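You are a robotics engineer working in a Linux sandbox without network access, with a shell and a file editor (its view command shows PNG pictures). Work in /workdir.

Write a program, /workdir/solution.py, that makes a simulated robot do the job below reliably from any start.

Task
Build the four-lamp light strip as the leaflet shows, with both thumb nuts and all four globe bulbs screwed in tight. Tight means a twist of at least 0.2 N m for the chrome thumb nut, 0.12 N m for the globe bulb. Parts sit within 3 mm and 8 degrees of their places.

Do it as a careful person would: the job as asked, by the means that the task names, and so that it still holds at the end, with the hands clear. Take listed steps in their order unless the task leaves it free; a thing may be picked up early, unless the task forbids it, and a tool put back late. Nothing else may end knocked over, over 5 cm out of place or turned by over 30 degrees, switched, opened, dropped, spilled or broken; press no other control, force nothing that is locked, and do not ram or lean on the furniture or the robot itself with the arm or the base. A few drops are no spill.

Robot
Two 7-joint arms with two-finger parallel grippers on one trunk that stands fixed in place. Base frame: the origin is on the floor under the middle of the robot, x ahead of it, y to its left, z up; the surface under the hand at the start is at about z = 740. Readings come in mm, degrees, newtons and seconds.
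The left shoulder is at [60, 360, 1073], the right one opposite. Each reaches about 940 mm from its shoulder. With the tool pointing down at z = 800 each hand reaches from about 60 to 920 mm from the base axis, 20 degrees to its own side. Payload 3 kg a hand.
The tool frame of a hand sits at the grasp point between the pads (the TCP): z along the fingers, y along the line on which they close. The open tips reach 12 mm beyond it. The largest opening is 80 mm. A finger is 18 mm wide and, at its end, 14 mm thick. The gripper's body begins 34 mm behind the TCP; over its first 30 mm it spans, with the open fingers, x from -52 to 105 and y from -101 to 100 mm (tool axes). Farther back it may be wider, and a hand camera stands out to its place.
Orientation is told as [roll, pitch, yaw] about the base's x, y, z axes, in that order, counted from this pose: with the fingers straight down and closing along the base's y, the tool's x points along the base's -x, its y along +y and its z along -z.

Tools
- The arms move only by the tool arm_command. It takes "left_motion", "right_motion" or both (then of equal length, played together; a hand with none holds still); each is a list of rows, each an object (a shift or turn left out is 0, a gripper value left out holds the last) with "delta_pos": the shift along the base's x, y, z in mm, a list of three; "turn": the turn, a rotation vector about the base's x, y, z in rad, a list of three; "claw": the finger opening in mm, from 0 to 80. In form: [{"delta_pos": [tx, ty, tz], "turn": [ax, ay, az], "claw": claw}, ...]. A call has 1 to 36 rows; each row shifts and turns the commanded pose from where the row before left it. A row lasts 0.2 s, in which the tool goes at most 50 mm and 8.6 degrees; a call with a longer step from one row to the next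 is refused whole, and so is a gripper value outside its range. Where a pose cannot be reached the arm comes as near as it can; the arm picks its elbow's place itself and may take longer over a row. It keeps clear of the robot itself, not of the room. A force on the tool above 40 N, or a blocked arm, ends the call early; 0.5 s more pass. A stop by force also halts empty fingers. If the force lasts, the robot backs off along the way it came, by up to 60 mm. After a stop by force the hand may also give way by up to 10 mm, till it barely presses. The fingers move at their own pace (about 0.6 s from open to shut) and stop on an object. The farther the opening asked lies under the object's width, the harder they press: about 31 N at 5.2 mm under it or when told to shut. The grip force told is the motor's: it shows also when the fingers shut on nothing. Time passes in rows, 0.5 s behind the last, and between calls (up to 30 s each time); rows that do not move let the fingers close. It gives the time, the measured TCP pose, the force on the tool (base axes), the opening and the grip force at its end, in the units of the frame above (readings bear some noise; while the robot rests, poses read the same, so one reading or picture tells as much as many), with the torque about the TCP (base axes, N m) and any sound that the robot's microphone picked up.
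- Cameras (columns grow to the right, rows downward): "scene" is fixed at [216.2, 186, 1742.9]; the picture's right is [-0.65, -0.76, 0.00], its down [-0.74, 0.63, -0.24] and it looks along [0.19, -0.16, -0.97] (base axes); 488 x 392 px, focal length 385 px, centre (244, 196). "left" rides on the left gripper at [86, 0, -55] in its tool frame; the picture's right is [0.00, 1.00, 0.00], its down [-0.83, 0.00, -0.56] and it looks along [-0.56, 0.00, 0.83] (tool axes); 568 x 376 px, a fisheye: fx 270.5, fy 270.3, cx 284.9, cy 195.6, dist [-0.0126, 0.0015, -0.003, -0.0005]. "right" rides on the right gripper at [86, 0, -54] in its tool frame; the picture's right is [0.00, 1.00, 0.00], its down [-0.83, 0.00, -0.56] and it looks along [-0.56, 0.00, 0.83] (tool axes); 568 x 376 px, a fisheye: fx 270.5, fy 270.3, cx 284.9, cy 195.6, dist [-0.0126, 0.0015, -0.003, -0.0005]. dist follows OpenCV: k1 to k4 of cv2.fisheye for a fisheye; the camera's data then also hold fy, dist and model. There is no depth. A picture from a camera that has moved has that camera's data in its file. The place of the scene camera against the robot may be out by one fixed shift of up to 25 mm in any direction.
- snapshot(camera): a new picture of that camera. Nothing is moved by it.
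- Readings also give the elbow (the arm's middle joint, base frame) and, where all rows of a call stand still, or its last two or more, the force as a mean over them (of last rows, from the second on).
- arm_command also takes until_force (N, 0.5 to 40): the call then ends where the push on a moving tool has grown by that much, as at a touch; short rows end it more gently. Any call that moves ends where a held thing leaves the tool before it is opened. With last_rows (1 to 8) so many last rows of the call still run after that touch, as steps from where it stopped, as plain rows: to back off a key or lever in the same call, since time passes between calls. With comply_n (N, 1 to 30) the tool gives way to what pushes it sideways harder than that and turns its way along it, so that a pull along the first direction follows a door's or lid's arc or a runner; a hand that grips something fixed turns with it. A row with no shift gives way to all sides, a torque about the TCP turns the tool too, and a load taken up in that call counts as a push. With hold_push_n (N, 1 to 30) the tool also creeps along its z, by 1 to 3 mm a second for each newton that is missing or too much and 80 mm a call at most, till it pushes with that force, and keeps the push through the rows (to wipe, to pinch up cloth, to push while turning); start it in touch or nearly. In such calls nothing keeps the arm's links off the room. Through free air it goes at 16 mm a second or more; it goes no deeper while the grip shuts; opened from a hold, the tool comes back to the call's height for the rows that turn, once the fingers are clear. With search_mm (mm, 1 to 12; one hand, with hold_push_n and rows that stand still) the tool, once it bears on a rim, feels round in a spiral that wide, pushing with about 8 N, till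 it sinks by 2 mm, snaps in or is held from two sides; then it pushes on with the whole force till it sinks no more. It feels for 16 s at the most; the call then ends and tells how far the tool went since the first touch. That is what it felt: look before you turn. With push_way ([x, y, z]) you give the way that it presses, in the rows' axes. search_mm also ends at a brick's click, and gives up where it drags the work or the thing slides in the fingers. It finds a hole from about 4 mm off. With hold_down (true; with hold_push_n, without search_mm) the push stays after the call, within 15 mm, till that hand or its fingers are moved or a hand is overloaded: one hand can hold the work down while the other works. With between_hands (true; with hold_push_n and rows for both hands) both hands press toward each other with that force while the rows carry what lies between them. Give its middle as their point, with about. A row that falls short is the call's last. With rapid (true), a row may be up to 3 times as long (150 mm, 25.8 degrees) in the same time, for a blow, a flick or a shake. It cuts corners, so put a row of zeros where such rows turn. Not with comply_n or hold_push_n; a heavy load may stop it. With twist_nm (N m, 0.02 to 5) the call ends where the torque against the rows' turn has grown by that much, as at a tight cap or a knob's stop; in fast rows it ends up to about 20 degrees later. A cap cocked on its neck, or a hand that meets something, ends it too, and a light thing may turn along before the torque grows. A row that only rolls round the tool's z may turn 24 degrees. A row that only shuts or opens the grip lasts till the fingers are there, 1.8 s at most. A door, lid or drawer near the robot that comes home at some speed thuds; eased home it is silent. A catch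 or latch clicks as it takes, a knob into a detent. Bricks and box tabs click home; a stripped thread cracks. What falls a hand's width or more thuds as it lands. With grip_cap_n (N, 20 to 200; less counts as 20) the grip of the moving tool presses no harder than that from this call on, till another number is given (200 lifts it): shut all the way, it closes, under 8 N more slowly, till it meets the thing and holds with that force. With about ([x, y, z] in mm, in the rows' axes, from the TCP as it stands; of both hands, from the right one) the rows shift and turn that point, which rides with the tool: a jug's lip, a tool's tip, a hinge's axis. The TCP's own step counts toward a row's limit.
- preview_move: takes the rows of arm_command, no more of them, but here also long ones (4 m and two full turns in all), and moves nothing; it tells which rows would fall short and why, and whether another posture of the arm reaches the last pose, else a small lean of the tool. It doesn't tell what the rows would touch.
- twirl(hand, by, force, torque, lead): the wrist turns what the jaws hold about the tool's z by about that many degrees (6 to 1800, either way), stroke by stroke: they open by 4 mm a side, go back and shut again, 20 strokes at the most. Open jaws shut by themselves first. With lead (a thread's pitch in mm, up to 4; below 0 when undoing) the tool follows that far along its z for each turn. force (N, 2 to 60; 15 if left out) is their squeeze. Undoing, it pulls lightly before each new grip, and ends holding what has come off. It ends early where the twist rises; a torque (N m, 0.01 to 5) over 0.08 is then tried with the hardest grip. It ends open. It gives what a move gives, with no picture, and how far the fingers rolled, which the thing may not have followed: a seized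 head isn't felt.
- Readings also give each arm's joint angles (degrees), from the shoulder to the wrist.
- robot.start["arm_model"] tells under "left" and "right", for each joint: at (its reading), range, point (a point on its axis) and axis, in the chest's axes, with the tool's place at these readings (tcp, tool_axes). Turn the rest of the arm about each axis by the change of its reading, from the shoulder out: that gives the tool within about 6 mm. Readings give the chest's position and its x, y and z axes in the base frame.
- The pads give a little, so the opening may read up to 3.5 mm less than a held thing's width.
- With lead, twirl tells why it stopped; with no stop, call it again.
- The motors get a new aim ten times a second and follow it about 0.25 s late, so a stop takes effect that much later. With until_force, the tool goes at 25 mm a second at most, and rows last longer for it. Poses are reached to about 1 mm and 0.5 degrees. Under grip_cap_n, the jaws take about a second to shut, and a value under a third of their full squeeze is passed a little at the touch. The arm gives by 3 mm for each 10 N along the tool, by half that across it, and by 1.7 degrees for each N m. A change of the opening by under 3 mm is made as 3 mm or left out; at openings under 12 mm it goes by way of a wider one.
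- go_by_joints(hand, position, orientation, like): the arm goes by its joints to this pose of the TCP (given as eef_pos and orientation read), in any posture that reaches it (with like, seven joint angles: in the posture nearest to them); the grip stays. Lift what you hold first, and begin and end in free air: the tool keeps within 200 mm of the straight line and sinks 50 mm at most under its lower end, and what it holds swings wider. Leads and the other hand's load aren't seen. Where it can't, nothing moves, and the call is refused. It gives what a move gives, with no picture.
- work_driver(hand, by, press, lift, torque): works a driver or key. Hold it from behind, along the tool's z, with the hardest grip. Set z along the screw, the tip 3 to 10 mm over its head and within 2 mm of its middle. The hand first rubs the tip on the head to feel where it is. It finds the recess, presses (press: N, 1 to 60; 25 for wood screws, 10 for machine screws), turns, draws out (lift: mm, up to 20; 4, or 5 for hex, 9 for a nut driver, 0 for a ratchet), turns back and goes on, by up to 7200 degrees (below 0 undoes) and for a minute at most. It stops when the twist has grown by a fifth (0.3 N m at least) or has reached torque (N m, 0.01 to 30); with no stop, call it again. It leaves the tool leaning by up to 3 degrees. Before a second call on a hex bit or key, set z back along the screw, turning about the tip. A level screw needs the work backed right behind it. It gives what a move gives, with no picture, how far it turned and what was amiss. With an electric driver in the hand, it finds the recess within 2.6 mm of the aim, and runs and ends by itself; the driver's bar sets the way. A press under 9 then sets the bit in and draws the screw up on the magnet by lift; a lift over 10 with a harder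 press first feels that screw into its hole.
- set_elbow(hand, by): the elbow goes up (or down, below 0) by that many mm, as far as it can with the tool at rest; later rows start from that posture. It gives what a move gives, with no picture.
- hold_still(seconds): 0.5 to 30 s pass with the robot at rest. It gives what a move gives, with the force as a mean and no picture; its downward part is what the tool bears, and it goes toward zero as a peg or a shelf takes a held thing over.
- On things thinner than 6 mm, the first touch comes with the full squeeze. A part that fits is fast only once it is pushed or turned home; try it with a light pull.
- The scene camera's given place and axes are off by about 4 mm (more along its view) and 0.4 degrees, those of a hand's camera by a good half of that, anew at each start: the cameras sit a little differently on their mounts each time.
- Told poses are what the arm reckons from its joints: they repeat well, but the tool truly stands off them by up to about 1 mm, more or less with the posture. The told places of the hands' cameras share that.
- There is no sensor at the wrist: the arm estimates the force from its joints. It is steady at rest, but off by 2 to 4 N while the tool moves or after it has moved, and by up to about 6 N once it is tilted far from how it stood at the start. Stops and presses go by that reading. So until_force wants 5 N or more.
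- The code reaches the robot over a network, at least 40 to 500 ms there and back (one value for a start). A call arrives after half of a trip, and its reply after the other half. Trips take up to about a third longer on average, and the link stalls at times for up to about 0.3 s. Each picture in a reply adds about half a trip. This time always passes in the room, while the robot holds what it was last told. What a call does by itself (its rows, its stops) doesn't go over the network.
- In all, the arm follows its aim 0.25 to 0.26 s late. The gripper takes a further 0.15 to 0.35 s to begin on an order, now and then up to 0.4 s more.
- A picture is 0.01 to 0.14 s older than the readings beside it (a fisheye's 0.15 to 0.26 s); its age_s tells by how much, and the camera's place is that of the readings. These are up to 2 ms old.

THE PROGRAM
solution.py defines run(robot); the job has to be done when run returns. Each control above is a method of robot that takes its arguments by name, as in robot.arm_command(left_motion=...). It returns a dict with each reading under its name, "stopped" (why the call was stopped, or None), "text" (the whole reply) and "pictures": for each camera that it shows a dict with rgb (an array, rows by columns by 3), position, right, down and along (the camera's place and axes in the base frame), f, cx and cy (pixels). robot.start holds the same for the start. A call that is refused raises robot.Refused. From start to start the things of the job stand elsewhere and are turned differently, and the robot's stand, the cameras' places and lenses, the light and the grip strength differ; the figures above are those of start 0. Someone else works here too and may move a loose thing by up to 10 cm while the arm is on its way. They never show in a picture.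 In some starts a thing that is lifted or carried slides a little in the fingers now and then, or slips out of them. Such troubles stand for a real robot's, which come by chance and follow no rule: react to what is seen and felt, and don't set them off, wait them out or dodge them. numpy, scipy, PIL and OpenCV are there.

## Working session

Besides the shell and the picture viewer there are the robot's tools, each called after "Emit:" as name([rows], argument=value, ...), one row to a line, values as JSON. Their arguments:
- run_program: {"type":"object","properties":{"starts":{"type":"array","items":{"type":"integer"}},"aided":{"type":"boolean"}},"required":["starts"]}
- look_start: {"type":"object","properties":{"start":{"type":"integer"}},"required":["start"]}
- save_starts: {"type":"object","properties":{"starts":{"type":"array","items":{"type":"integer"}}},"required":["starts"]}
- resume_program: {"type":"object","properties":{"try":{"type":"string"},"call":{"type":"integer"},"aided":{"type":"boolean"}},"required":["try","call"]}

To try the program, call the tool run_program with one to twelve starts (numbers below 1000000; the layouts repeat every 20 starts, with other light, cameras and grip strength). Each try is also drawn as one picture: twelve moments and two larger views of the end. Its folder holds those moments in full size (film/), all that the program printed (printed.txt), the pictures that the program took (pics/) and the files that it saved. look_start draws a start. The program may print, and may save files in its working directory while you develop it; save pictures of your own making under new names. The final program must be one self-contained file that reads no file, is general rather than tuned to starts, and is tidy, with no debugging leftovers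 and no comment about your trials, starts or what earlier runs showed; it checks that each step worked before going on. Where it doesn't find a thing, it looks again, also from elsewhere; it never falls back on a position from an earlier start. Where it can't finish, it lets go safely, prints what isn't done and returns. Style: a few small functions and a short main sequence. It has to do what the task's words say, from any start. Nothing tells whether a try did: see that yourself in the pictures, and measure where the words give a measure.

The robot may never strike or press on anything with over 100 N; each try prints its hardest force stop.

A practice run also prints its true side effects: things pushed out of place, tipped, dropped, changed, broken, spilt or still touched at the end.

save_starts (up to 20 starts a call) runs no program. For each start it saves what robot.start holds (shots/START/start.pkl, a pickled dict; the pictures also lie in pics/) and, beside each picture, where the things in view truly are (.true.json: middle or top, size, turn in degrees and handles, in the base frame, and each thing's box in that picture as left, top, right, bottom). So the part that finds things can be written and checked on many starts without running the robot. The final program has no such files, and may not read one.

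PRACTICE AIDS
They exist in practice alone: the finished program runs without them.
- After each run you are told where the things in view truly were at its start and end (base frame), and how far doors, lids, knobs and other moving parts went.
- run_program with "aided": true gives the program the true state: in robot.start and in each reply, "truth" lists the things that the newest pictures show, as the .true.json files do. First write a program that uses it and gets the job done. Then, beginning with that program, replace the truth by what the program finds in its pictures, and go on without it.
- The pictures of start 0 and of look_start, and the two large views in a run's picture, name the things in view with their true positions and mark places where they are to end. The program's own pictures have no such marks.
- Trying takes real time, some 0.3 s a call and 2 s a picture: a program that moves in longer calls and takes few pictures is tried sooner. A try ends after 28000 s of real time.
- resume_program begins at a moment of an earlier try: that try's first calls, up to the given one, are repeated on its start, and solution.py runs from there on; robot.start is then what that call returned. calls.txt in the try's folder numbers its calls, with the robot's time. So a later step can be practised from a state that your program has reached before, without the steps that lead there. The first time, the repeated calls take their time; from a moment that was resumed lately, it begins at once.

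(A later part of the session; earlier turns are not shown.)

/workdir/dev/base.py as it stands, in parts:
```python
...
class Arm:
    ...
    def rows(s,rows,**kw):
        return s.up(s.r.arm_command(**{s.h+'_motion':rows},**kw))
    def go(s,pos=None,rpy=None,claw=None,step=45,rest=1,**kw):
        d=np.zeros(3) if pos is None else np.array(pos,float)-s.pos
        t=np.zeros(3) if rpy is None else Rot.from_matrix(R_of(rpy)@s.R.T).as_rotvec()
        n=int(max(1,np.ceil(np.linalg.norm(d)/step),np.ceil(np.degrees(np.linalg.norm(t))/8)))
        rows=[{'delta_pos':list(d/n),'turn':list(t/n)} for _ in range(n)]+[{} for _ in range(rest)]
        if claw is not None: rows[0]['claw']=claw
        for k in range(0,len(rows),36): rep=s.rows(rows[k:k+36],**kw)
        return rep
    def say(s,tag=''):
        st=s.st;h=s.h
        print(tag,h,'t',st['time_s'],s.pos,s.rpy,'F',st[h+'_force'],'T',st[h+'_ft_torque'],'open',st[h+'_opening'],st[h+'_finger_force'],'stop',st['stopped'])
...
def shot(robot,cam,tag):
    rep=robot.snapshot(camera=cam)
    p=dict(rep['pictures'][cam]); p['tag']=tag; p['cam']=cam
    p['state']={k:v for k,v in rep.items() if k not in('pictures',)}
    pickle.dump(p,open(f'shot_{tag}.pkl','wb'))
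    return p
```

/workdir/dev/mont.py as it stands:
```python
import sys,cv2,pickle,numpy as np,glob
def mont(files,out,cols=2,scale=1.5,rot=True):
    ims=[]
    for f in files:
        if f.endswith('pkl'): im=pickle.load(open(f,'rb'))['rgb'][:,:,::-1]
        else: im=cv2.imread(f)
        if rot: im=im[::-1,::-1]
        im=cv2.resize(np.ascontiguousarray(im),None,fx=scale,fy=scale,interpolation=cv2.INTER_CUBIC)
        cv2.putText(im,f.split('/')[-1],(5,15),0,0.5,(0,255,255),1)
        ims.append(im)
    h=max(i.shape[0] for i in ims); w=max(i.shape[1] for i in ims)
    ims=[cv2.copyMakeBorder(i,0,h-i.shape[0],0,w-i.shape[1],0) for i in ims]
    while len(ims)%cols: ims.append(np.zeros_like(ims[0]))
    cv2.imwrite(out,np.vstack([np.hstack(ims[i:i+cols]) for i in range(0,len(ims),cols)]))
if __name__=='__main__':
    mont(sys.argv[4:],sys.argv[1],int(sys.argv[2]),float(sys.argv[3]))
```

View /workdir/tmp/a.png

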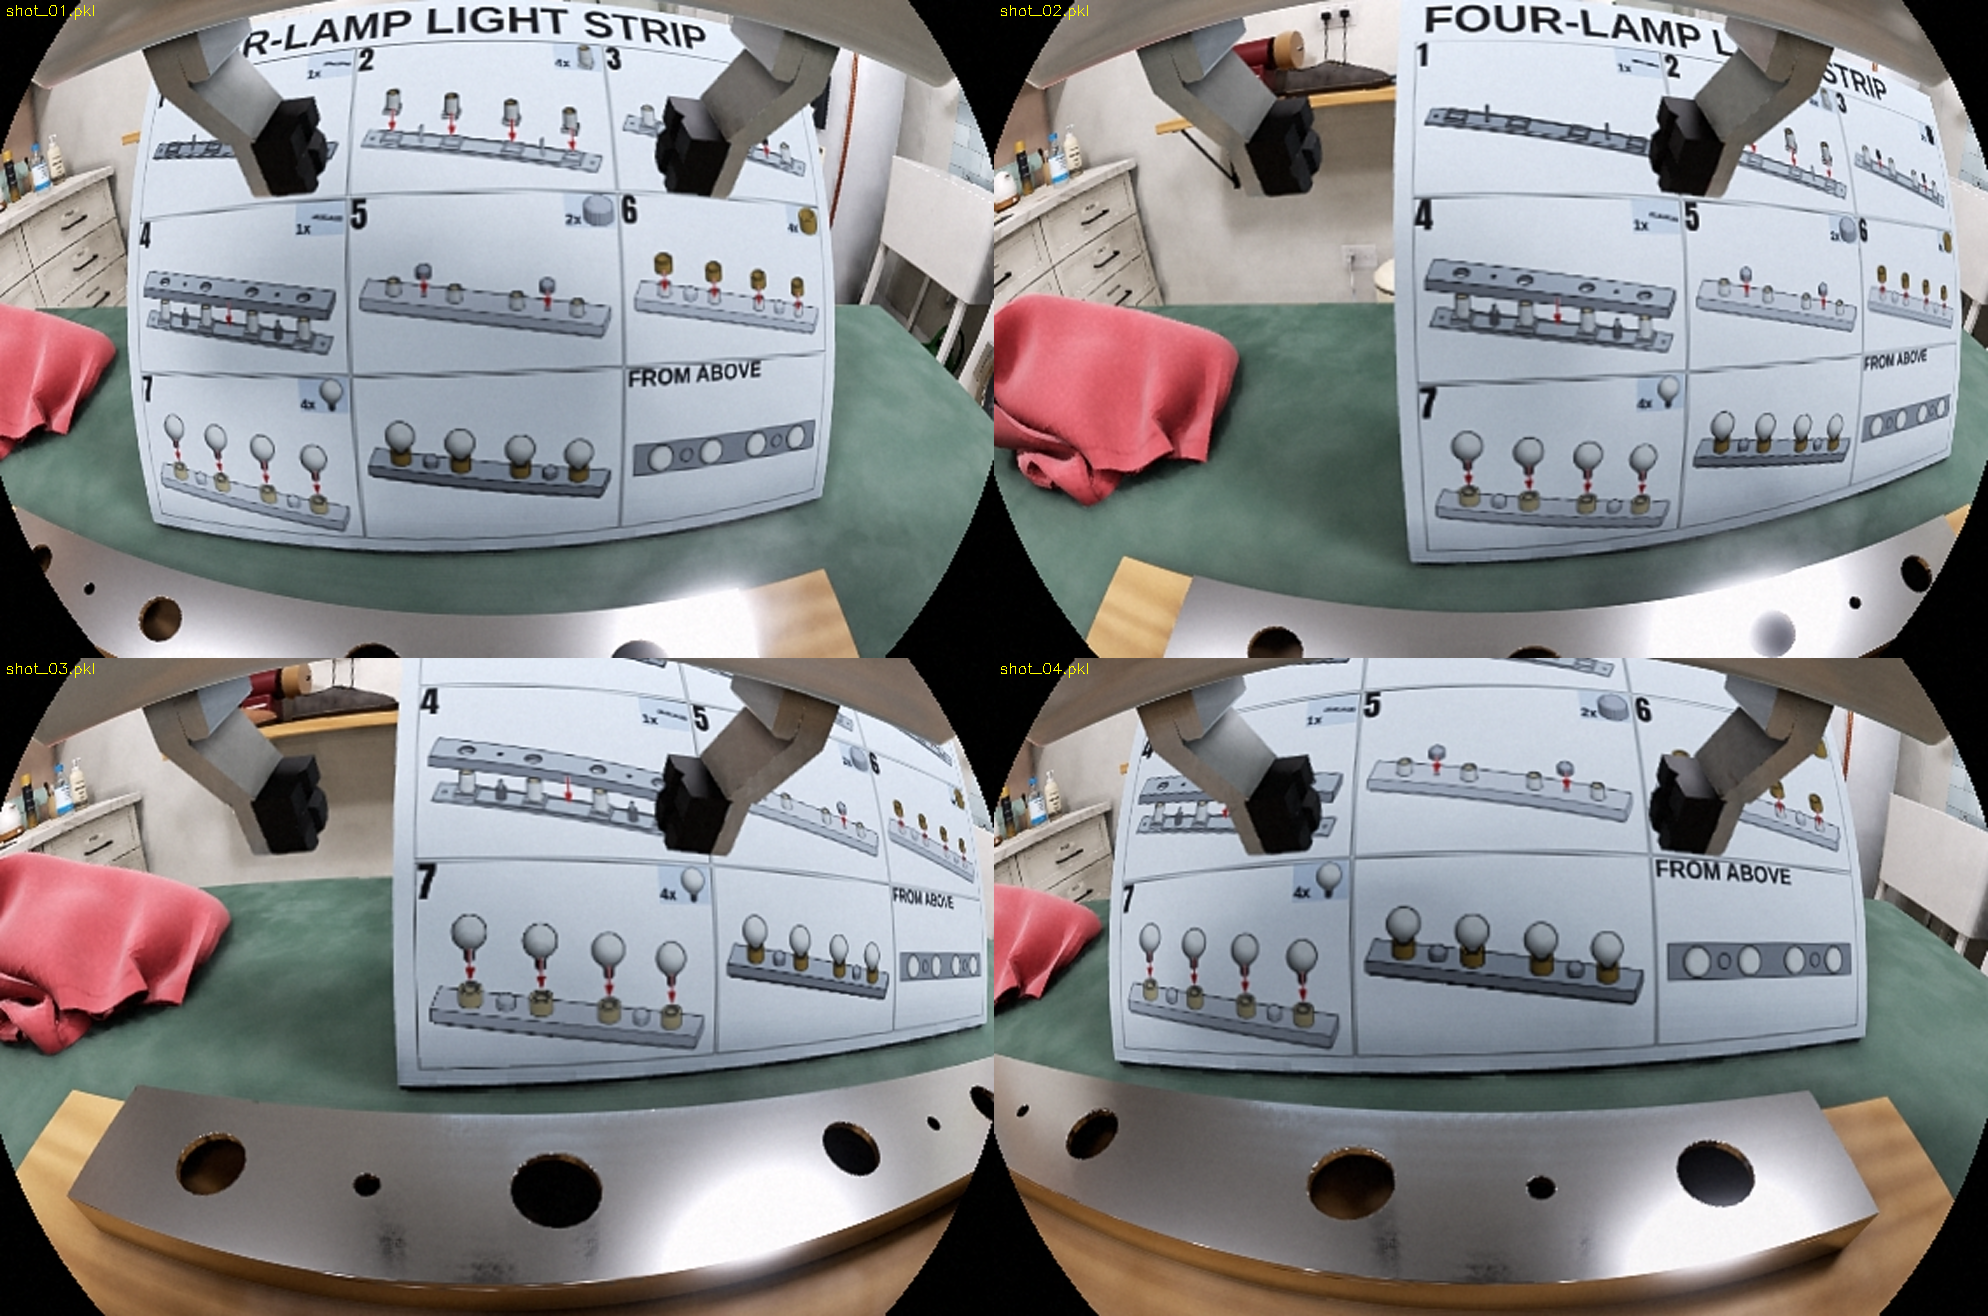

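View /workdir/tmp/b.png

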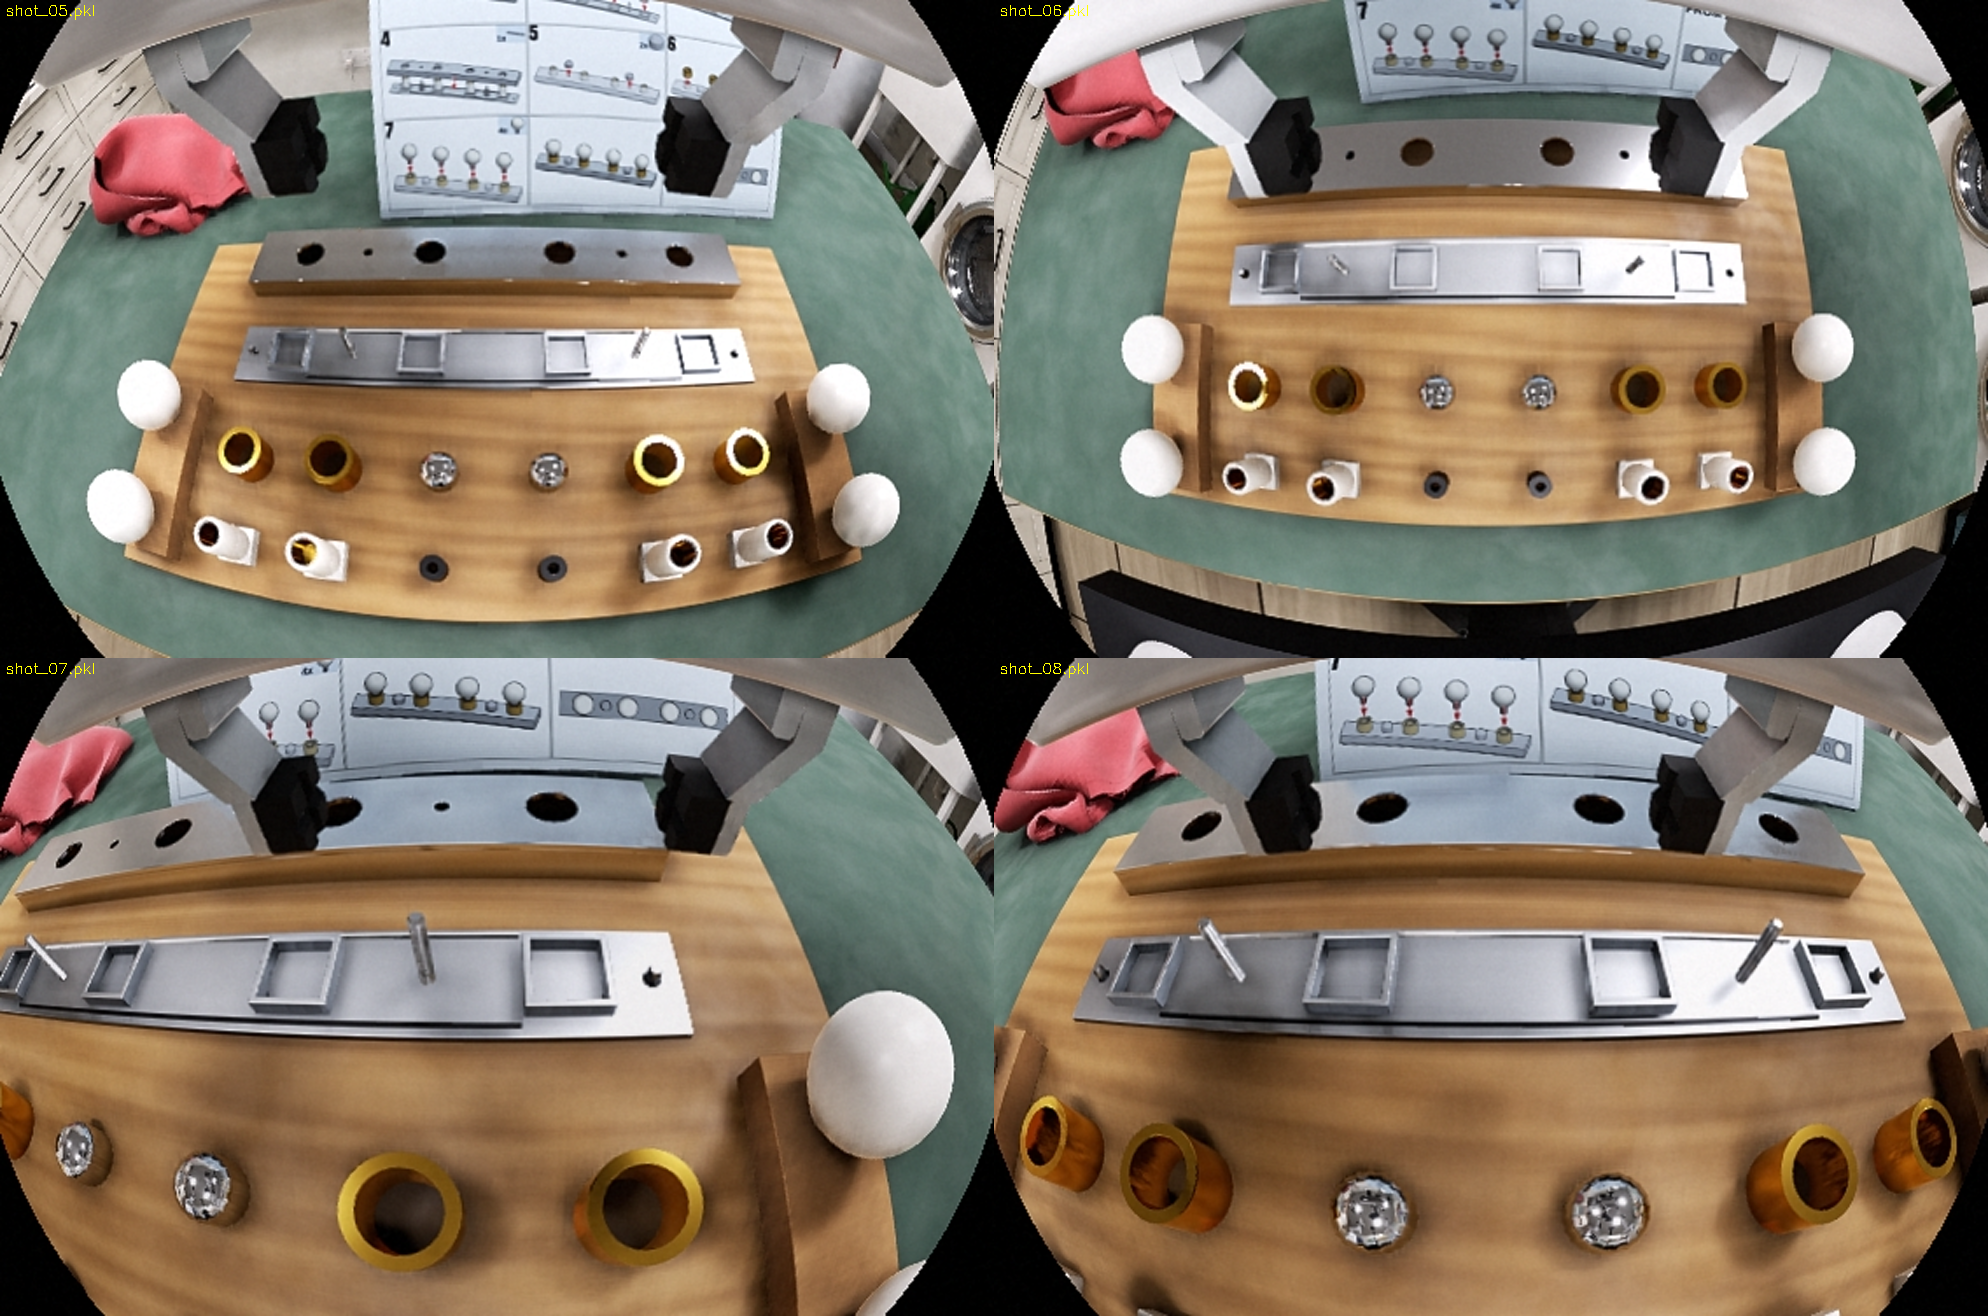

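View /workdir/tmp/c.png

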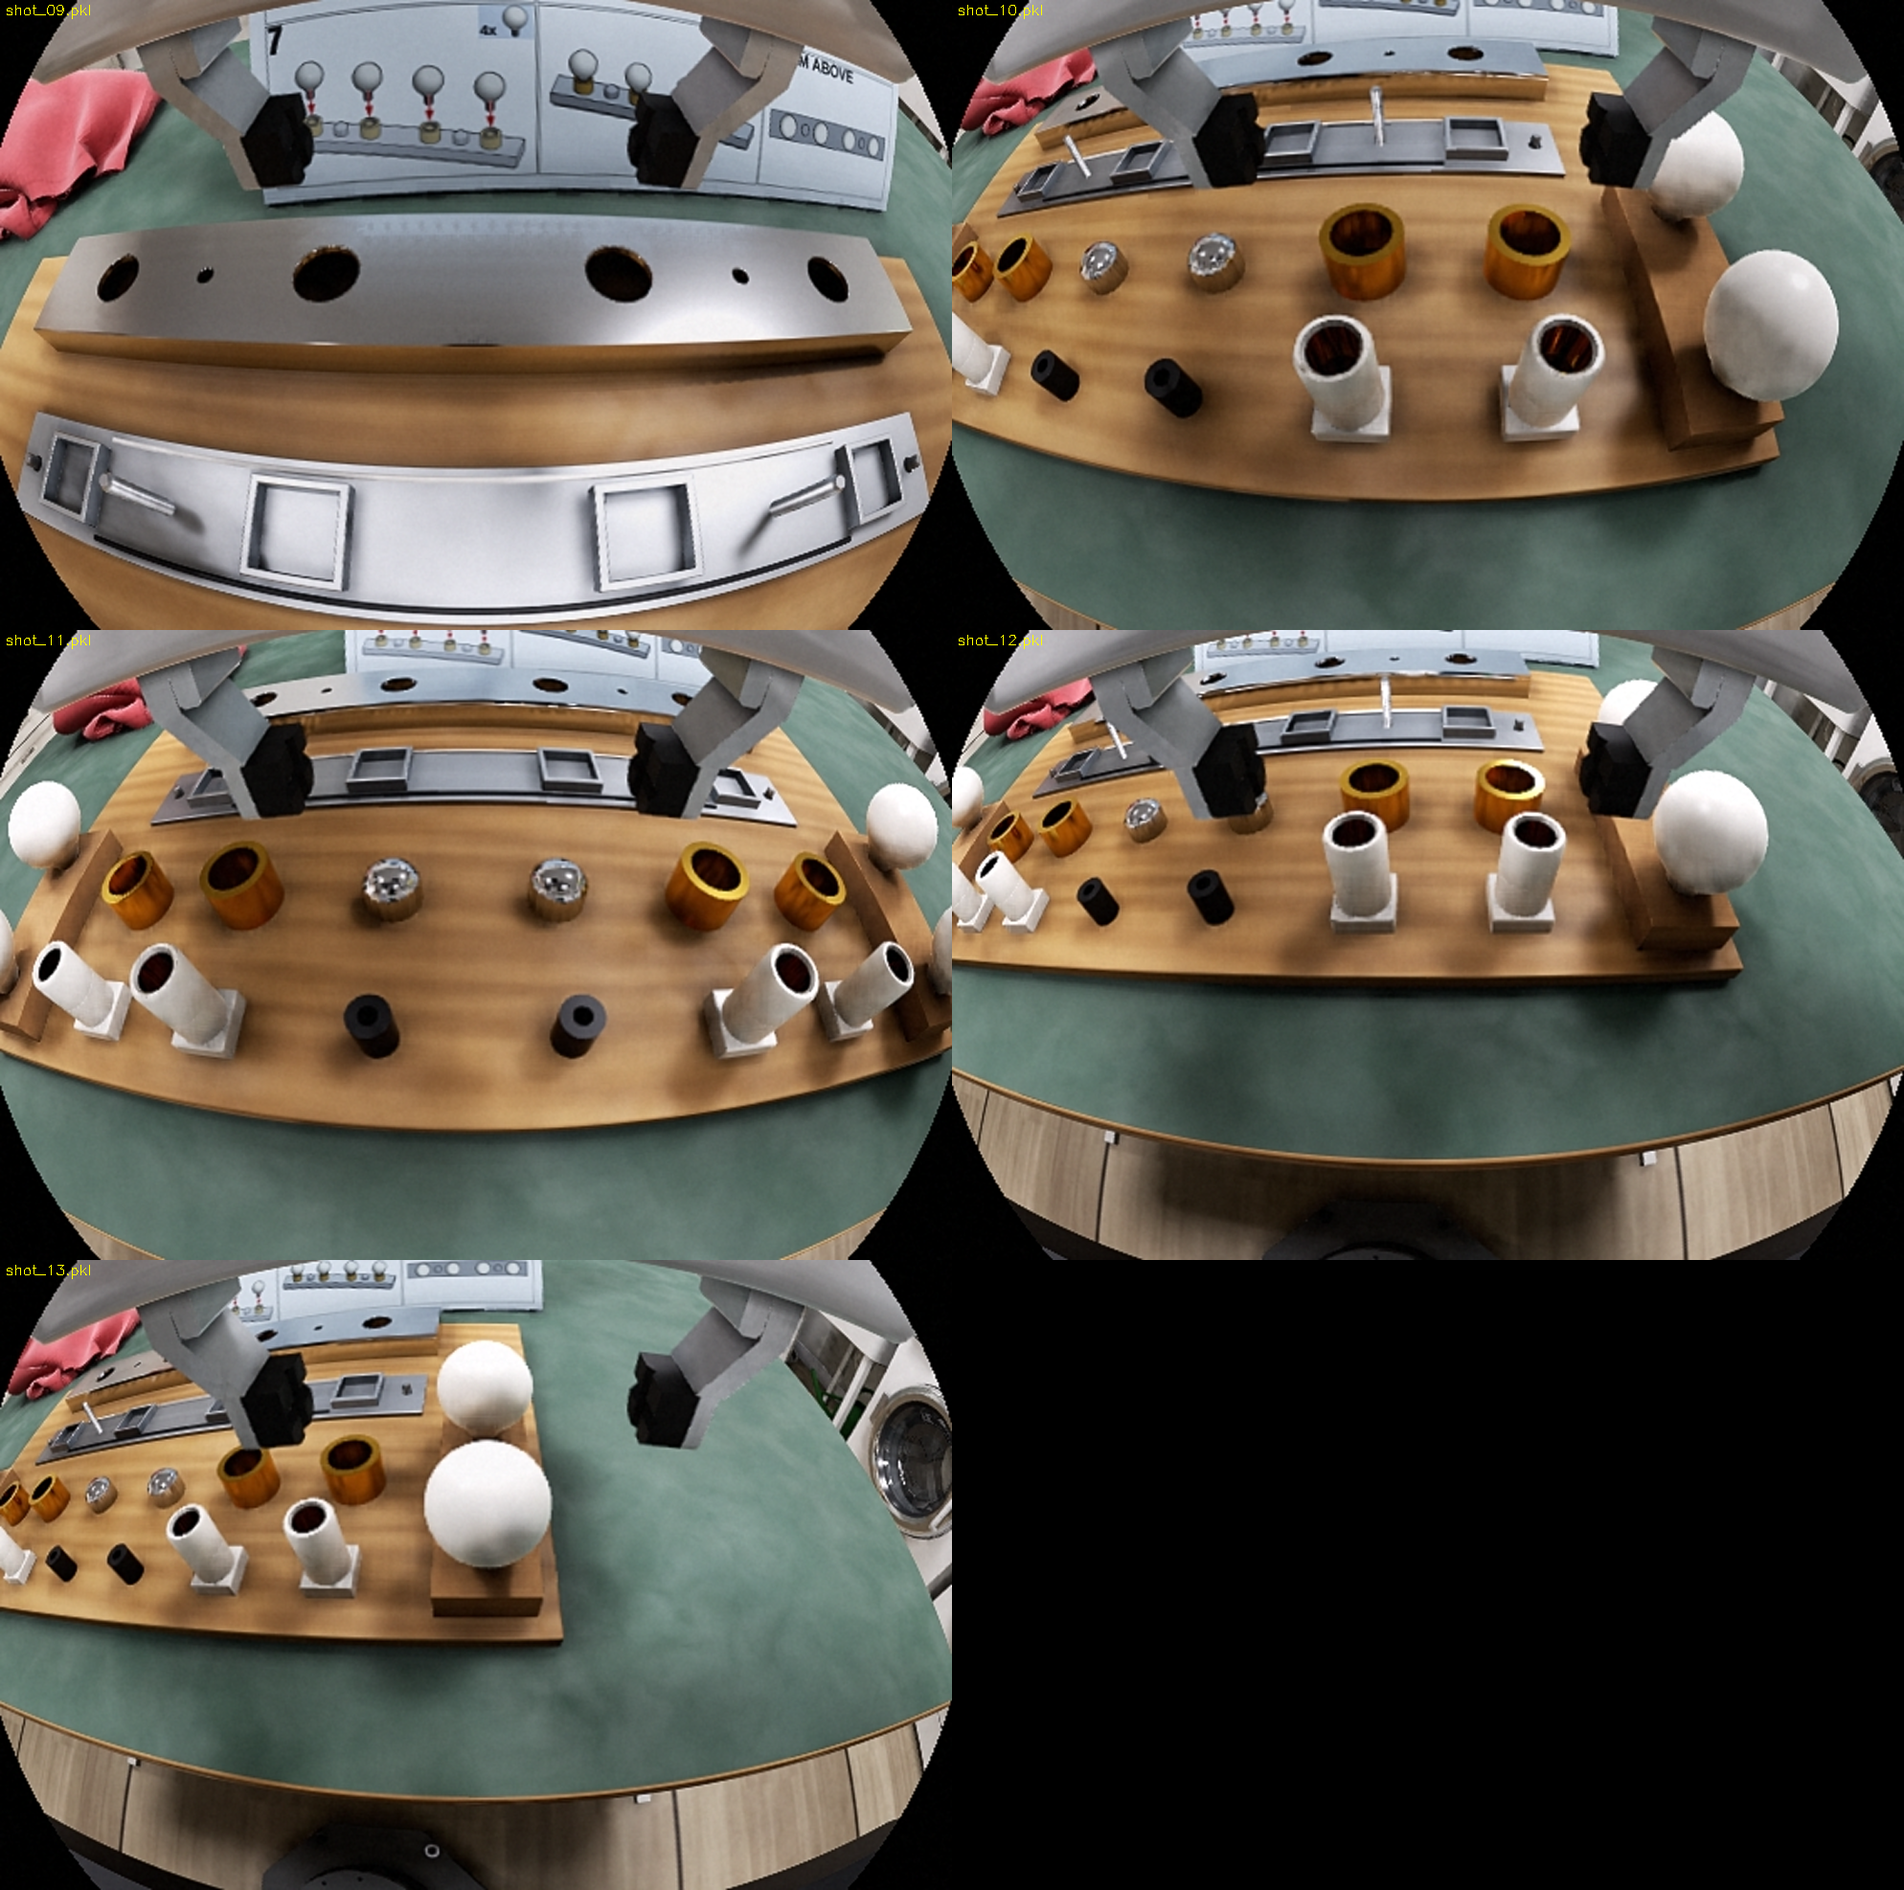

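```bash
cd /workdir; cat > dev/cam.py <<'EOF'
import numpy as np, cv2, pickle
def load(f): return pickle.load(open(f,'rb'))
def project(p,X):
    X=np.asarray(X,float)
    A=np.array([p['right'],p['down'],p['along']])
    c=(X-p['position'])@A.T
    if p.get('model')=='fisheye':
        r=np.hypot(c[...,0],c[...,1])+1e-9; th=np.arctan2(r,c[...,2]); k=p['dist']; t2=th*th
        s=th*(1+t2*(k[0]+t2*(k[1]+t2*(k[2]+t2*k[3]))))/r
    else: s=1/c[...,2]
    return np.stack([p['cx']+p['f']*s*c[...,0],p['cy']+p.get('fy',p['f'])*s*c[...,1]],-1)
def ortho(p,x0,x1,y0,y1,z,res):
    xs=np.arange(x1,x0,-res); ys=np.arange(y1,y0,-res)
    X=np.stack(np.broadcast_arrays(xs[:,None],ys[None,:],z),-1)
    uv=project(p,X).astype(np.float32)
    return cv2.remap(p['rgb'],uv[...,0],uv[...,1],cv2.INTER_CUBIC)
def grid(im,x0,x1,y0,y1,res,step=10):
    im=im.copy()
    for x in np.arange(np.ceil(x0/step)*step,x1,step):
        r=int(round((x1-x)/res)); cv2.line(im,(0,r),(12,r),(255,0,0)); cv2.putText(im,str(int(x)),(14,r+4),0,0.35,(255,0,0))
    for y in np.arange(np.ceil(y0/step)*step,y1,step):
        c=int(round((y1-y)/res)); cv2.line(im,(c,0),(c,12),(255,0,0)); cv2.putText(im,str(int(y)),(c-10,22),0,0.35,(255,0,0))
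    return im
def save(f,im): cv2.imwrite(f,np.ascontiguousarray(im[:,:,::-1]))
EOF
cat > tmp/o.py <<'EOF'
import sys; sys.path.insert(0,'dev')
from cam import *
out=[]
for n,z,(x0,x1) in [('06',760,(450,520)),('07',760,(450,520)),('08',760,(450,520)),('09',760,(450,520)),('06',773,(535,610)),('09',773,(535,610))]:
    p=load(f'runs/003_start0/shot_{n}.pkl')
    a=(x0,x1,-170,270)
    out.append(grid(ortho(p,*a,z,0.25),*a,0.25))
save('tmp/a.png',np.vstack(out))
EOF
python3 tmp/o.py
```

```text
(no output)
```

View /workdir/tmp/a.png

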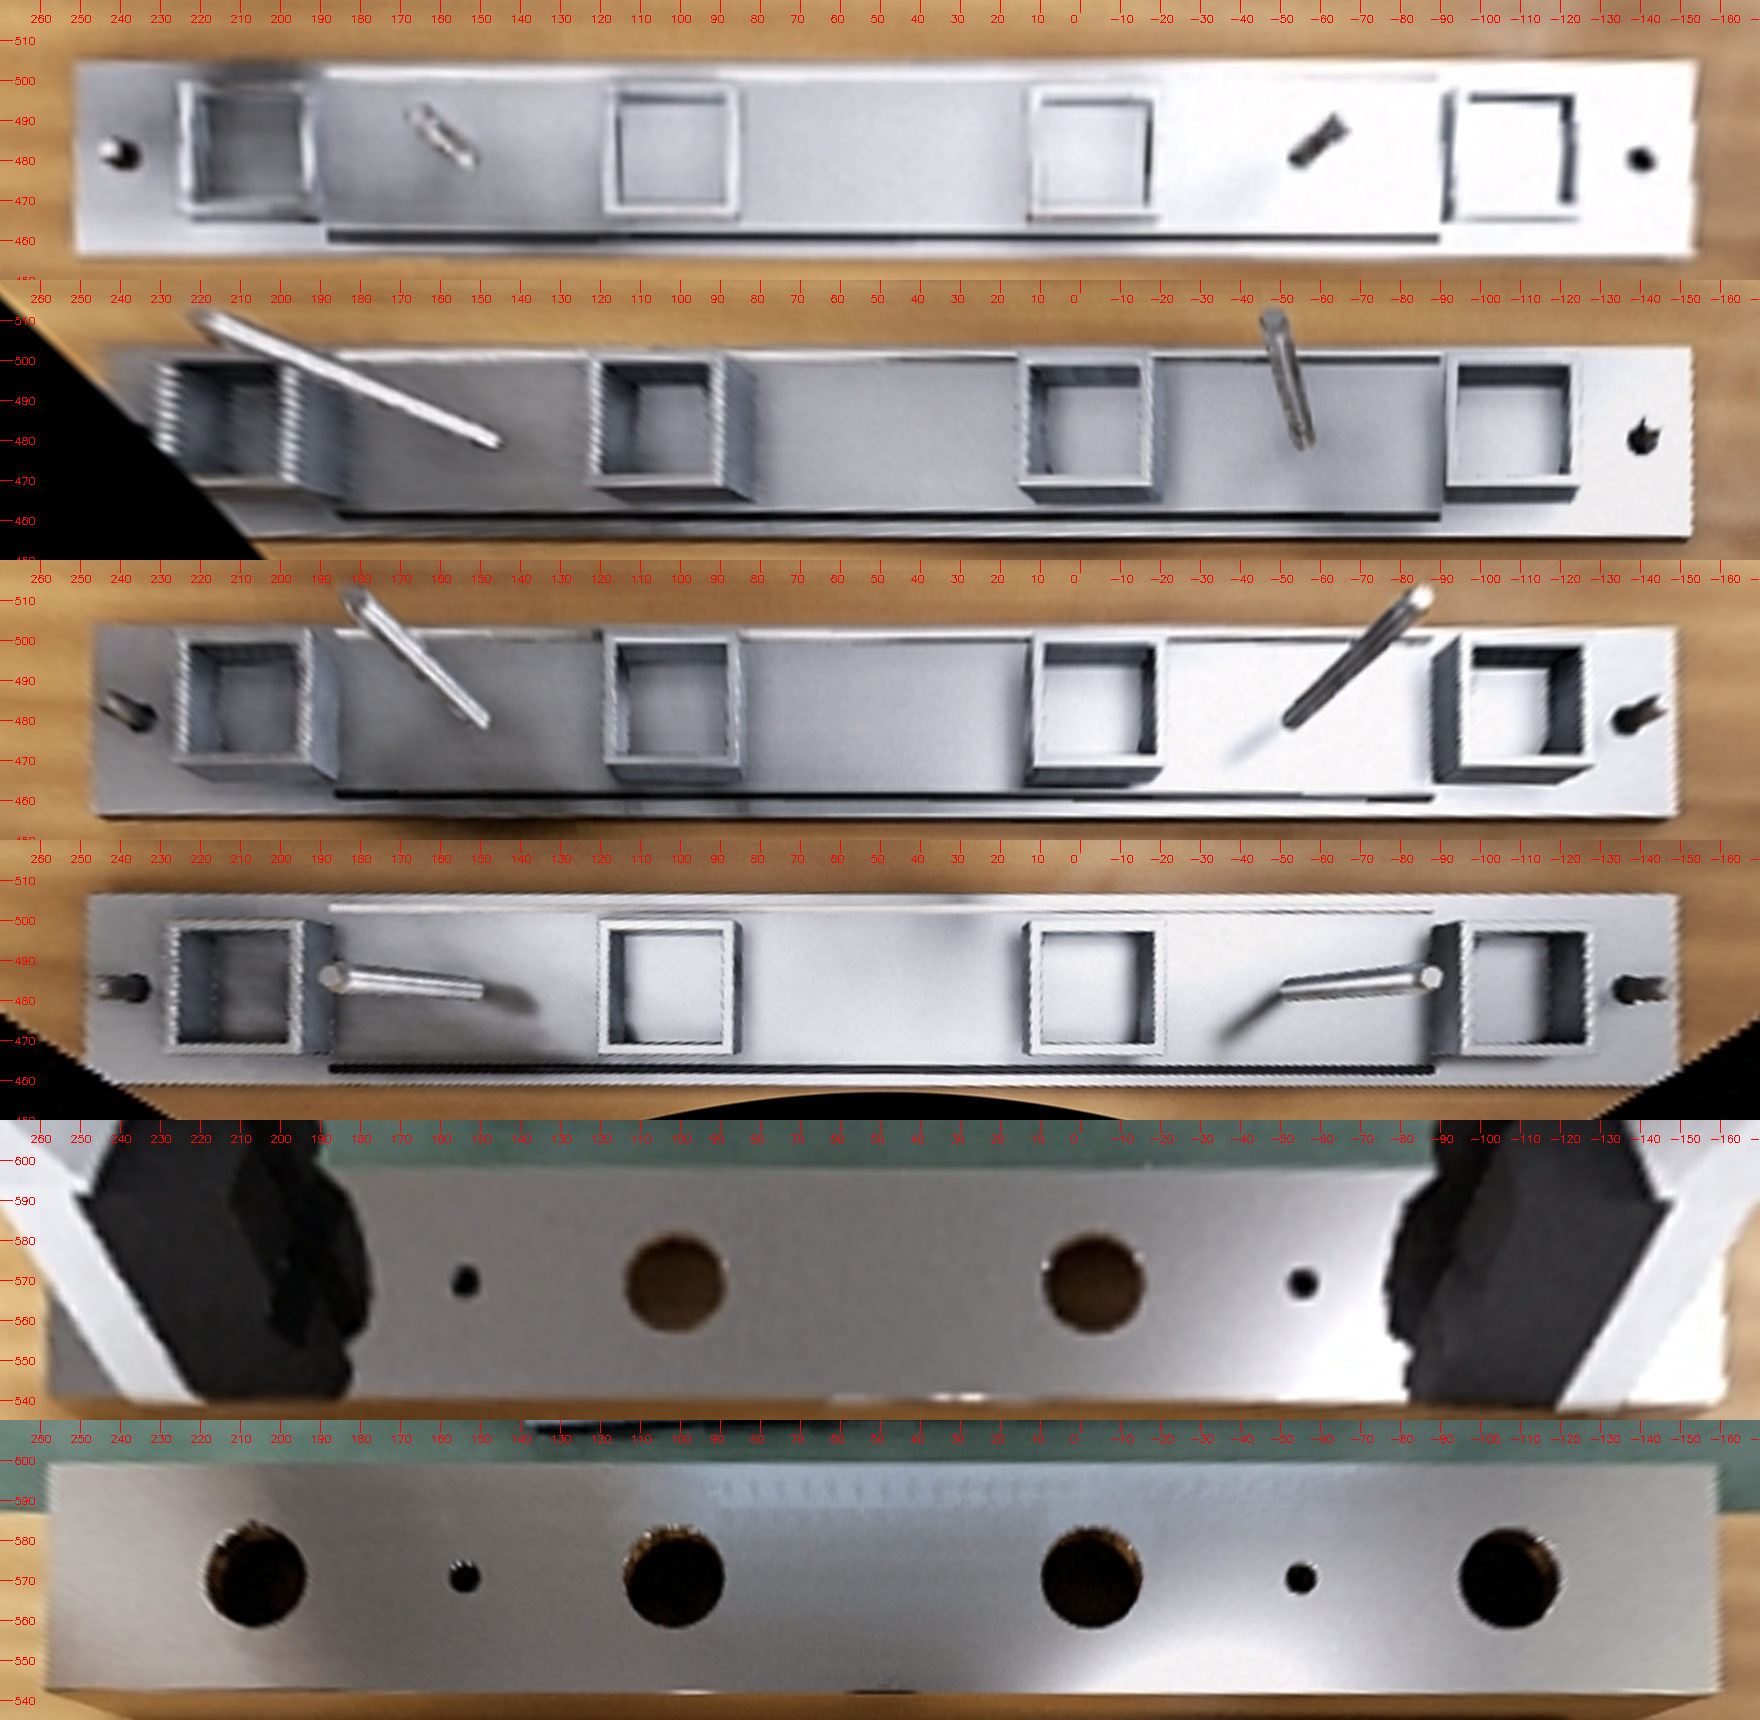

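```bash
cd /workdir; cat > dev/e2.py <<'EOF'
def run(robot):
    st=dict(robot.start)
    L=Arm(robot,'left',st); Rr=Arm(robot,'right',st)
    L.go([450,150,1050],[0,0,0]); L.say()
    Rr.go([450,-200,1080],[0,0,0]); Rr.say()
    Rr.go([450,-80,1150],[0,0,90]); Rr.say()
    Rr.go([450,-60,1150],[0,-50,90]); Rr.say()
    shot(robot,'right','00')
    L.go([450,150,1050],[0,0,90]); L.say()
    shot(robot,'right','01')
    L.go([450,150,1050],[0,0,90],claw=25,rest=5); L.say()
    shot(robot,'right','02'); shot(robot,'left','03')
    L.go([450,150,1050],[0,0,-90],claw=0,rest=5); L.say()
    shot(robot,'right','04'); shot(robot,'left','05')
    print(robot.hold_still(seconds=0.5)['text'])
    for i in range(4):
        L.rows([{'delta_pos':[0.3,0,0]},{}]); L.say()
    for i in range(4):
        L.rows([{},{}]); L.say()
EOF
cat dev/base.py dev/e2.py > solution.py
```

```text
(no output)
```

Emit:
run_program(starts=[0], aided=true)

```text
start 0: the program ran to its end; ended at 26 s after 22 calls; force stops 0; side effects: none; picture: runs/004_start0/film.png
truly, at the start (base frame, mm): porcelain lampholder middle [333.0, 220.0, 775.0], turned -90.0 degrees; brass lamp sleeve middle [397.0, 222.0, 764.0], turned -90.0 degrees; porcelain lampholder middle [333.0, 155.0, 775.0], turned -90.0 degrees; brass lamp sleeve middle [397.0, 155.0, 764.0], turned -90.0 degrees; porcelain lampholder middle [333.0, -55.0, 775.0], turned -90.0 degrees; brass lamp sleeve middle [397.0, -55.0, 764.0], turned -90.0 degrees; porcelain lampholder middle [333.0, -120.0, 775.0], turned -90.0 degrees; brass lamp sleeve middle [397.0, -122.0, 764.0], turned -90.0 degrees; black spacer middle [333.0, 85.0, 762.0], turned -90.0 degrees; black spacer middle [333.0, 15.0, 762.0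], turned -90.0 degrees; chrome lamp cover middle [573.0, 50.0, 762.0], turned -90.0 degrees; chrome thumb nut middle [397.0, 85.0, 761.0], turned -90.0 degrees; chrome thumb nut middle [397.0, 15.0, 761.0], turned -90.0 degrees; globe bulb middle [335.0, 295.0, 789.0], turned -90.0 degrees; globe bulb middle [419.0, 295.0, 789.0], turned -90.0 degrees; globe bulb middle [335.0, -195.0, 789.0], turned -90.0 degrees
truly, at the end (base frame, mm): porcelain lampholder middle [333.0, 220.0, 775.0], turned -90.0 degrees; brass lamp sleeve middle [397.0, 222.0, 764.0], turned -90.0 degrees; porcelain lampholder middle [333.0, 155.0, 775.0], turned -90.0 degrees; brass lamp sleeve middle [397.0, 155.0, 764.0], turned -90.0 degrees; porcelain lampholder middle [333.0, -55.0, 775.0], turned -90.0 degrees; brass lamp sleeve middle [397.0, -55.0, 764.0], turned -90.0 degrees; porcelain lampholder middle [333.0, -120.0, 775.0], turned -90.0 degrees; brass lamp sleeve middle [397.0, -122.0, 764.0], turned -90.0 degrees; black spacer middle [333.0, 85.0, 762.0], turned -90.0 degrees; black spacer middle [333.0, 15.0, 762.0], turned -90.0 degrees; chrome lamp cover middle [573.0, 50.0, 762.0], turned -90.0 degrees; chrome thumb nut middle [397.0, 85.0, 761.0], turned -90.0 degrees; chrome thumb nut middle [397.0, 15.0, 761.0], turned -90.0 degrees; globe bulb middle [335.0, 295.0, 789.0], turned -90.0 degrees; globe bulb middle [419.0, 295.0, 789.0], turned -90.0 degrees; globe bulb middle [335.0, -195.0, 789.0], turned -90.0 degrees
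  -0.1] F [1.0, 0.9, -0.7] T [-0.07, 0.22, -0.02] open 80.0 0.1 stop None
 right t 3.0 [ 449.5 -199.8 1080.1] [ 0.   0.  -0.1] F [0.4, -0.9, -0.5] T [-0.01, 0.04, 0.02] open 80.0 0.0 stop None
 right t 6.1 [ 450.1  -79.4 1148.9] [ 0.1  0.  90.1] F [0.0, -0.8, -0.1] T [0.05, 0.0, 0.02] open 80.0 0.0 stop None
 right t 8.3 [ 450.6  -60.6 1150.6] [ -0.5 -50.   90.1] F [-1.8, -2.1, -0.1] T [0.17, -0.08, -0.03] open 80.0 0.0 stop None
 left t 11.6 [ 449.9  150.2 1050. ] [ 0.   0.  90.2] F [0.9, -0.2, -0.9] T [0.14, 0.25, 0.03] open 80.0 0.0 stop None
 left t 13.5 [ 449.9  150.2 1049.9] [ 0.   0.  90.2] F [0.9, -0.2, -1.0] T [0.14, 0.25, 0.03] open 24.8 0.0 stop None
 left t 16.2 [ 450.2  150.9 1049.9] [  0.2  -0.2 145.3] F [0.6, 0.1, -0.2] T [0.0, 0.22, 0.1] open 0.0 24.3 stop None
time_s: 17.6
left_eef_pos: [450.2, 150.9, 1050.7]
left_orientation: [0.2, -0.2, 145.3]
left_force: [0.6, 0.2, -0.1]
left_mean force: [0.55, 0.21, -0.13]
left_ft_torque: [-0.01, 0.21, 0.09]
left_opening: 0.0
left_finger_force: 24.0
left_joint angles: [-73.5, -98.5, 61.0, 132.0, 76.2, 117.3, 118.7]
left_elbow: [38.0, 34.0, 1066.1]
right_eef_pos: [450.3, -60.6, 1150.6]
right_orientation: [-0.5, -49.9, 90.1]
right_force: [-1.3, -0.3, 0.6]
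right_mean force: [-1.29, -0.26, 0.57]
right_ft_torque: [0.06, -0.06, -0.11]
right_opening: 80.0
right_finger_force: 0.1
right_joint angles: [44.2, -23.2, -15.7, 140.4, 52.8, 47.7, -93.7]
right_elbow: [39.0, -412.0, 1395.0]
chest position: [0.0, -0.1, 1072.9]
chest axes: [[1.0, 0.0, 0.0], [0.0, 1.0, 0.0], [0.0, 0.0, 1.0]]
 left t 18.5 [ 450.2  150.9 1050.7] [  0.2  -0.2 145.3] F [0.6, 0.2, -0.1] T [-0.01, 0.21, 0.1] open 0.0 24.1 stop None
 left t 19.5 [ 450.2  150.9 1050.6] [  0.2  -0.2 145.3] F [0.5, 0.2, -0.1] T [-0.01, 0.21, 0.1] open 0.0 24.2 stop None
 left t 20.5 [ 451.3  151.  1050.5] [  0.2  -0.2 145.3] F [0.4, 0.3, -0.4] T [0.1, 0.24, 0.1] open 0.0 24.0 stop None
 left t 21.5 [ 451.3  151.  1050.4] [  0.2  -0.2 145.3] F [0.4, 0.2, -0.3] T [0.11, 0.24, 0.1] open 0.0 24.3 stop None
 left t 22.7 [ 451.3  151.  1050.4] [  0.2  -0.2 145.3] F [0.3, 0.3, -0.4] T [0.1, 0.23, 0.1] open 0.0 24.4 stop None
 left t 23.6 [ 451.3  151.  1050.4] [  0.2  -0.2 145.3] F [0.4, 0.2, -0.3] T [0.1, 0.23, 0.1] open 0.0 24.1 stop None
 left t 24.6 [ 451.3  151.  1050.5] [  0.2  -0.2 145.3] F [0.3, 0.3, -0.3] T [0.1, 0.23, 0.1] open 0.0 24.0 stop None
 left t 25.6 [ 451.3  151.  1050.4] [  0.2  -0.2 145.3] F [0.4, 0.3, -0.3] T [0.1, 0.23, 0.1] open 0.0 24.2 stop None
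```

```bash
cd /workdir; python3 dev/mont.py tmp/a.png 2 1.6 runs/004_start0/shot_0[0-5].pkl
```

```text
(no output)
```

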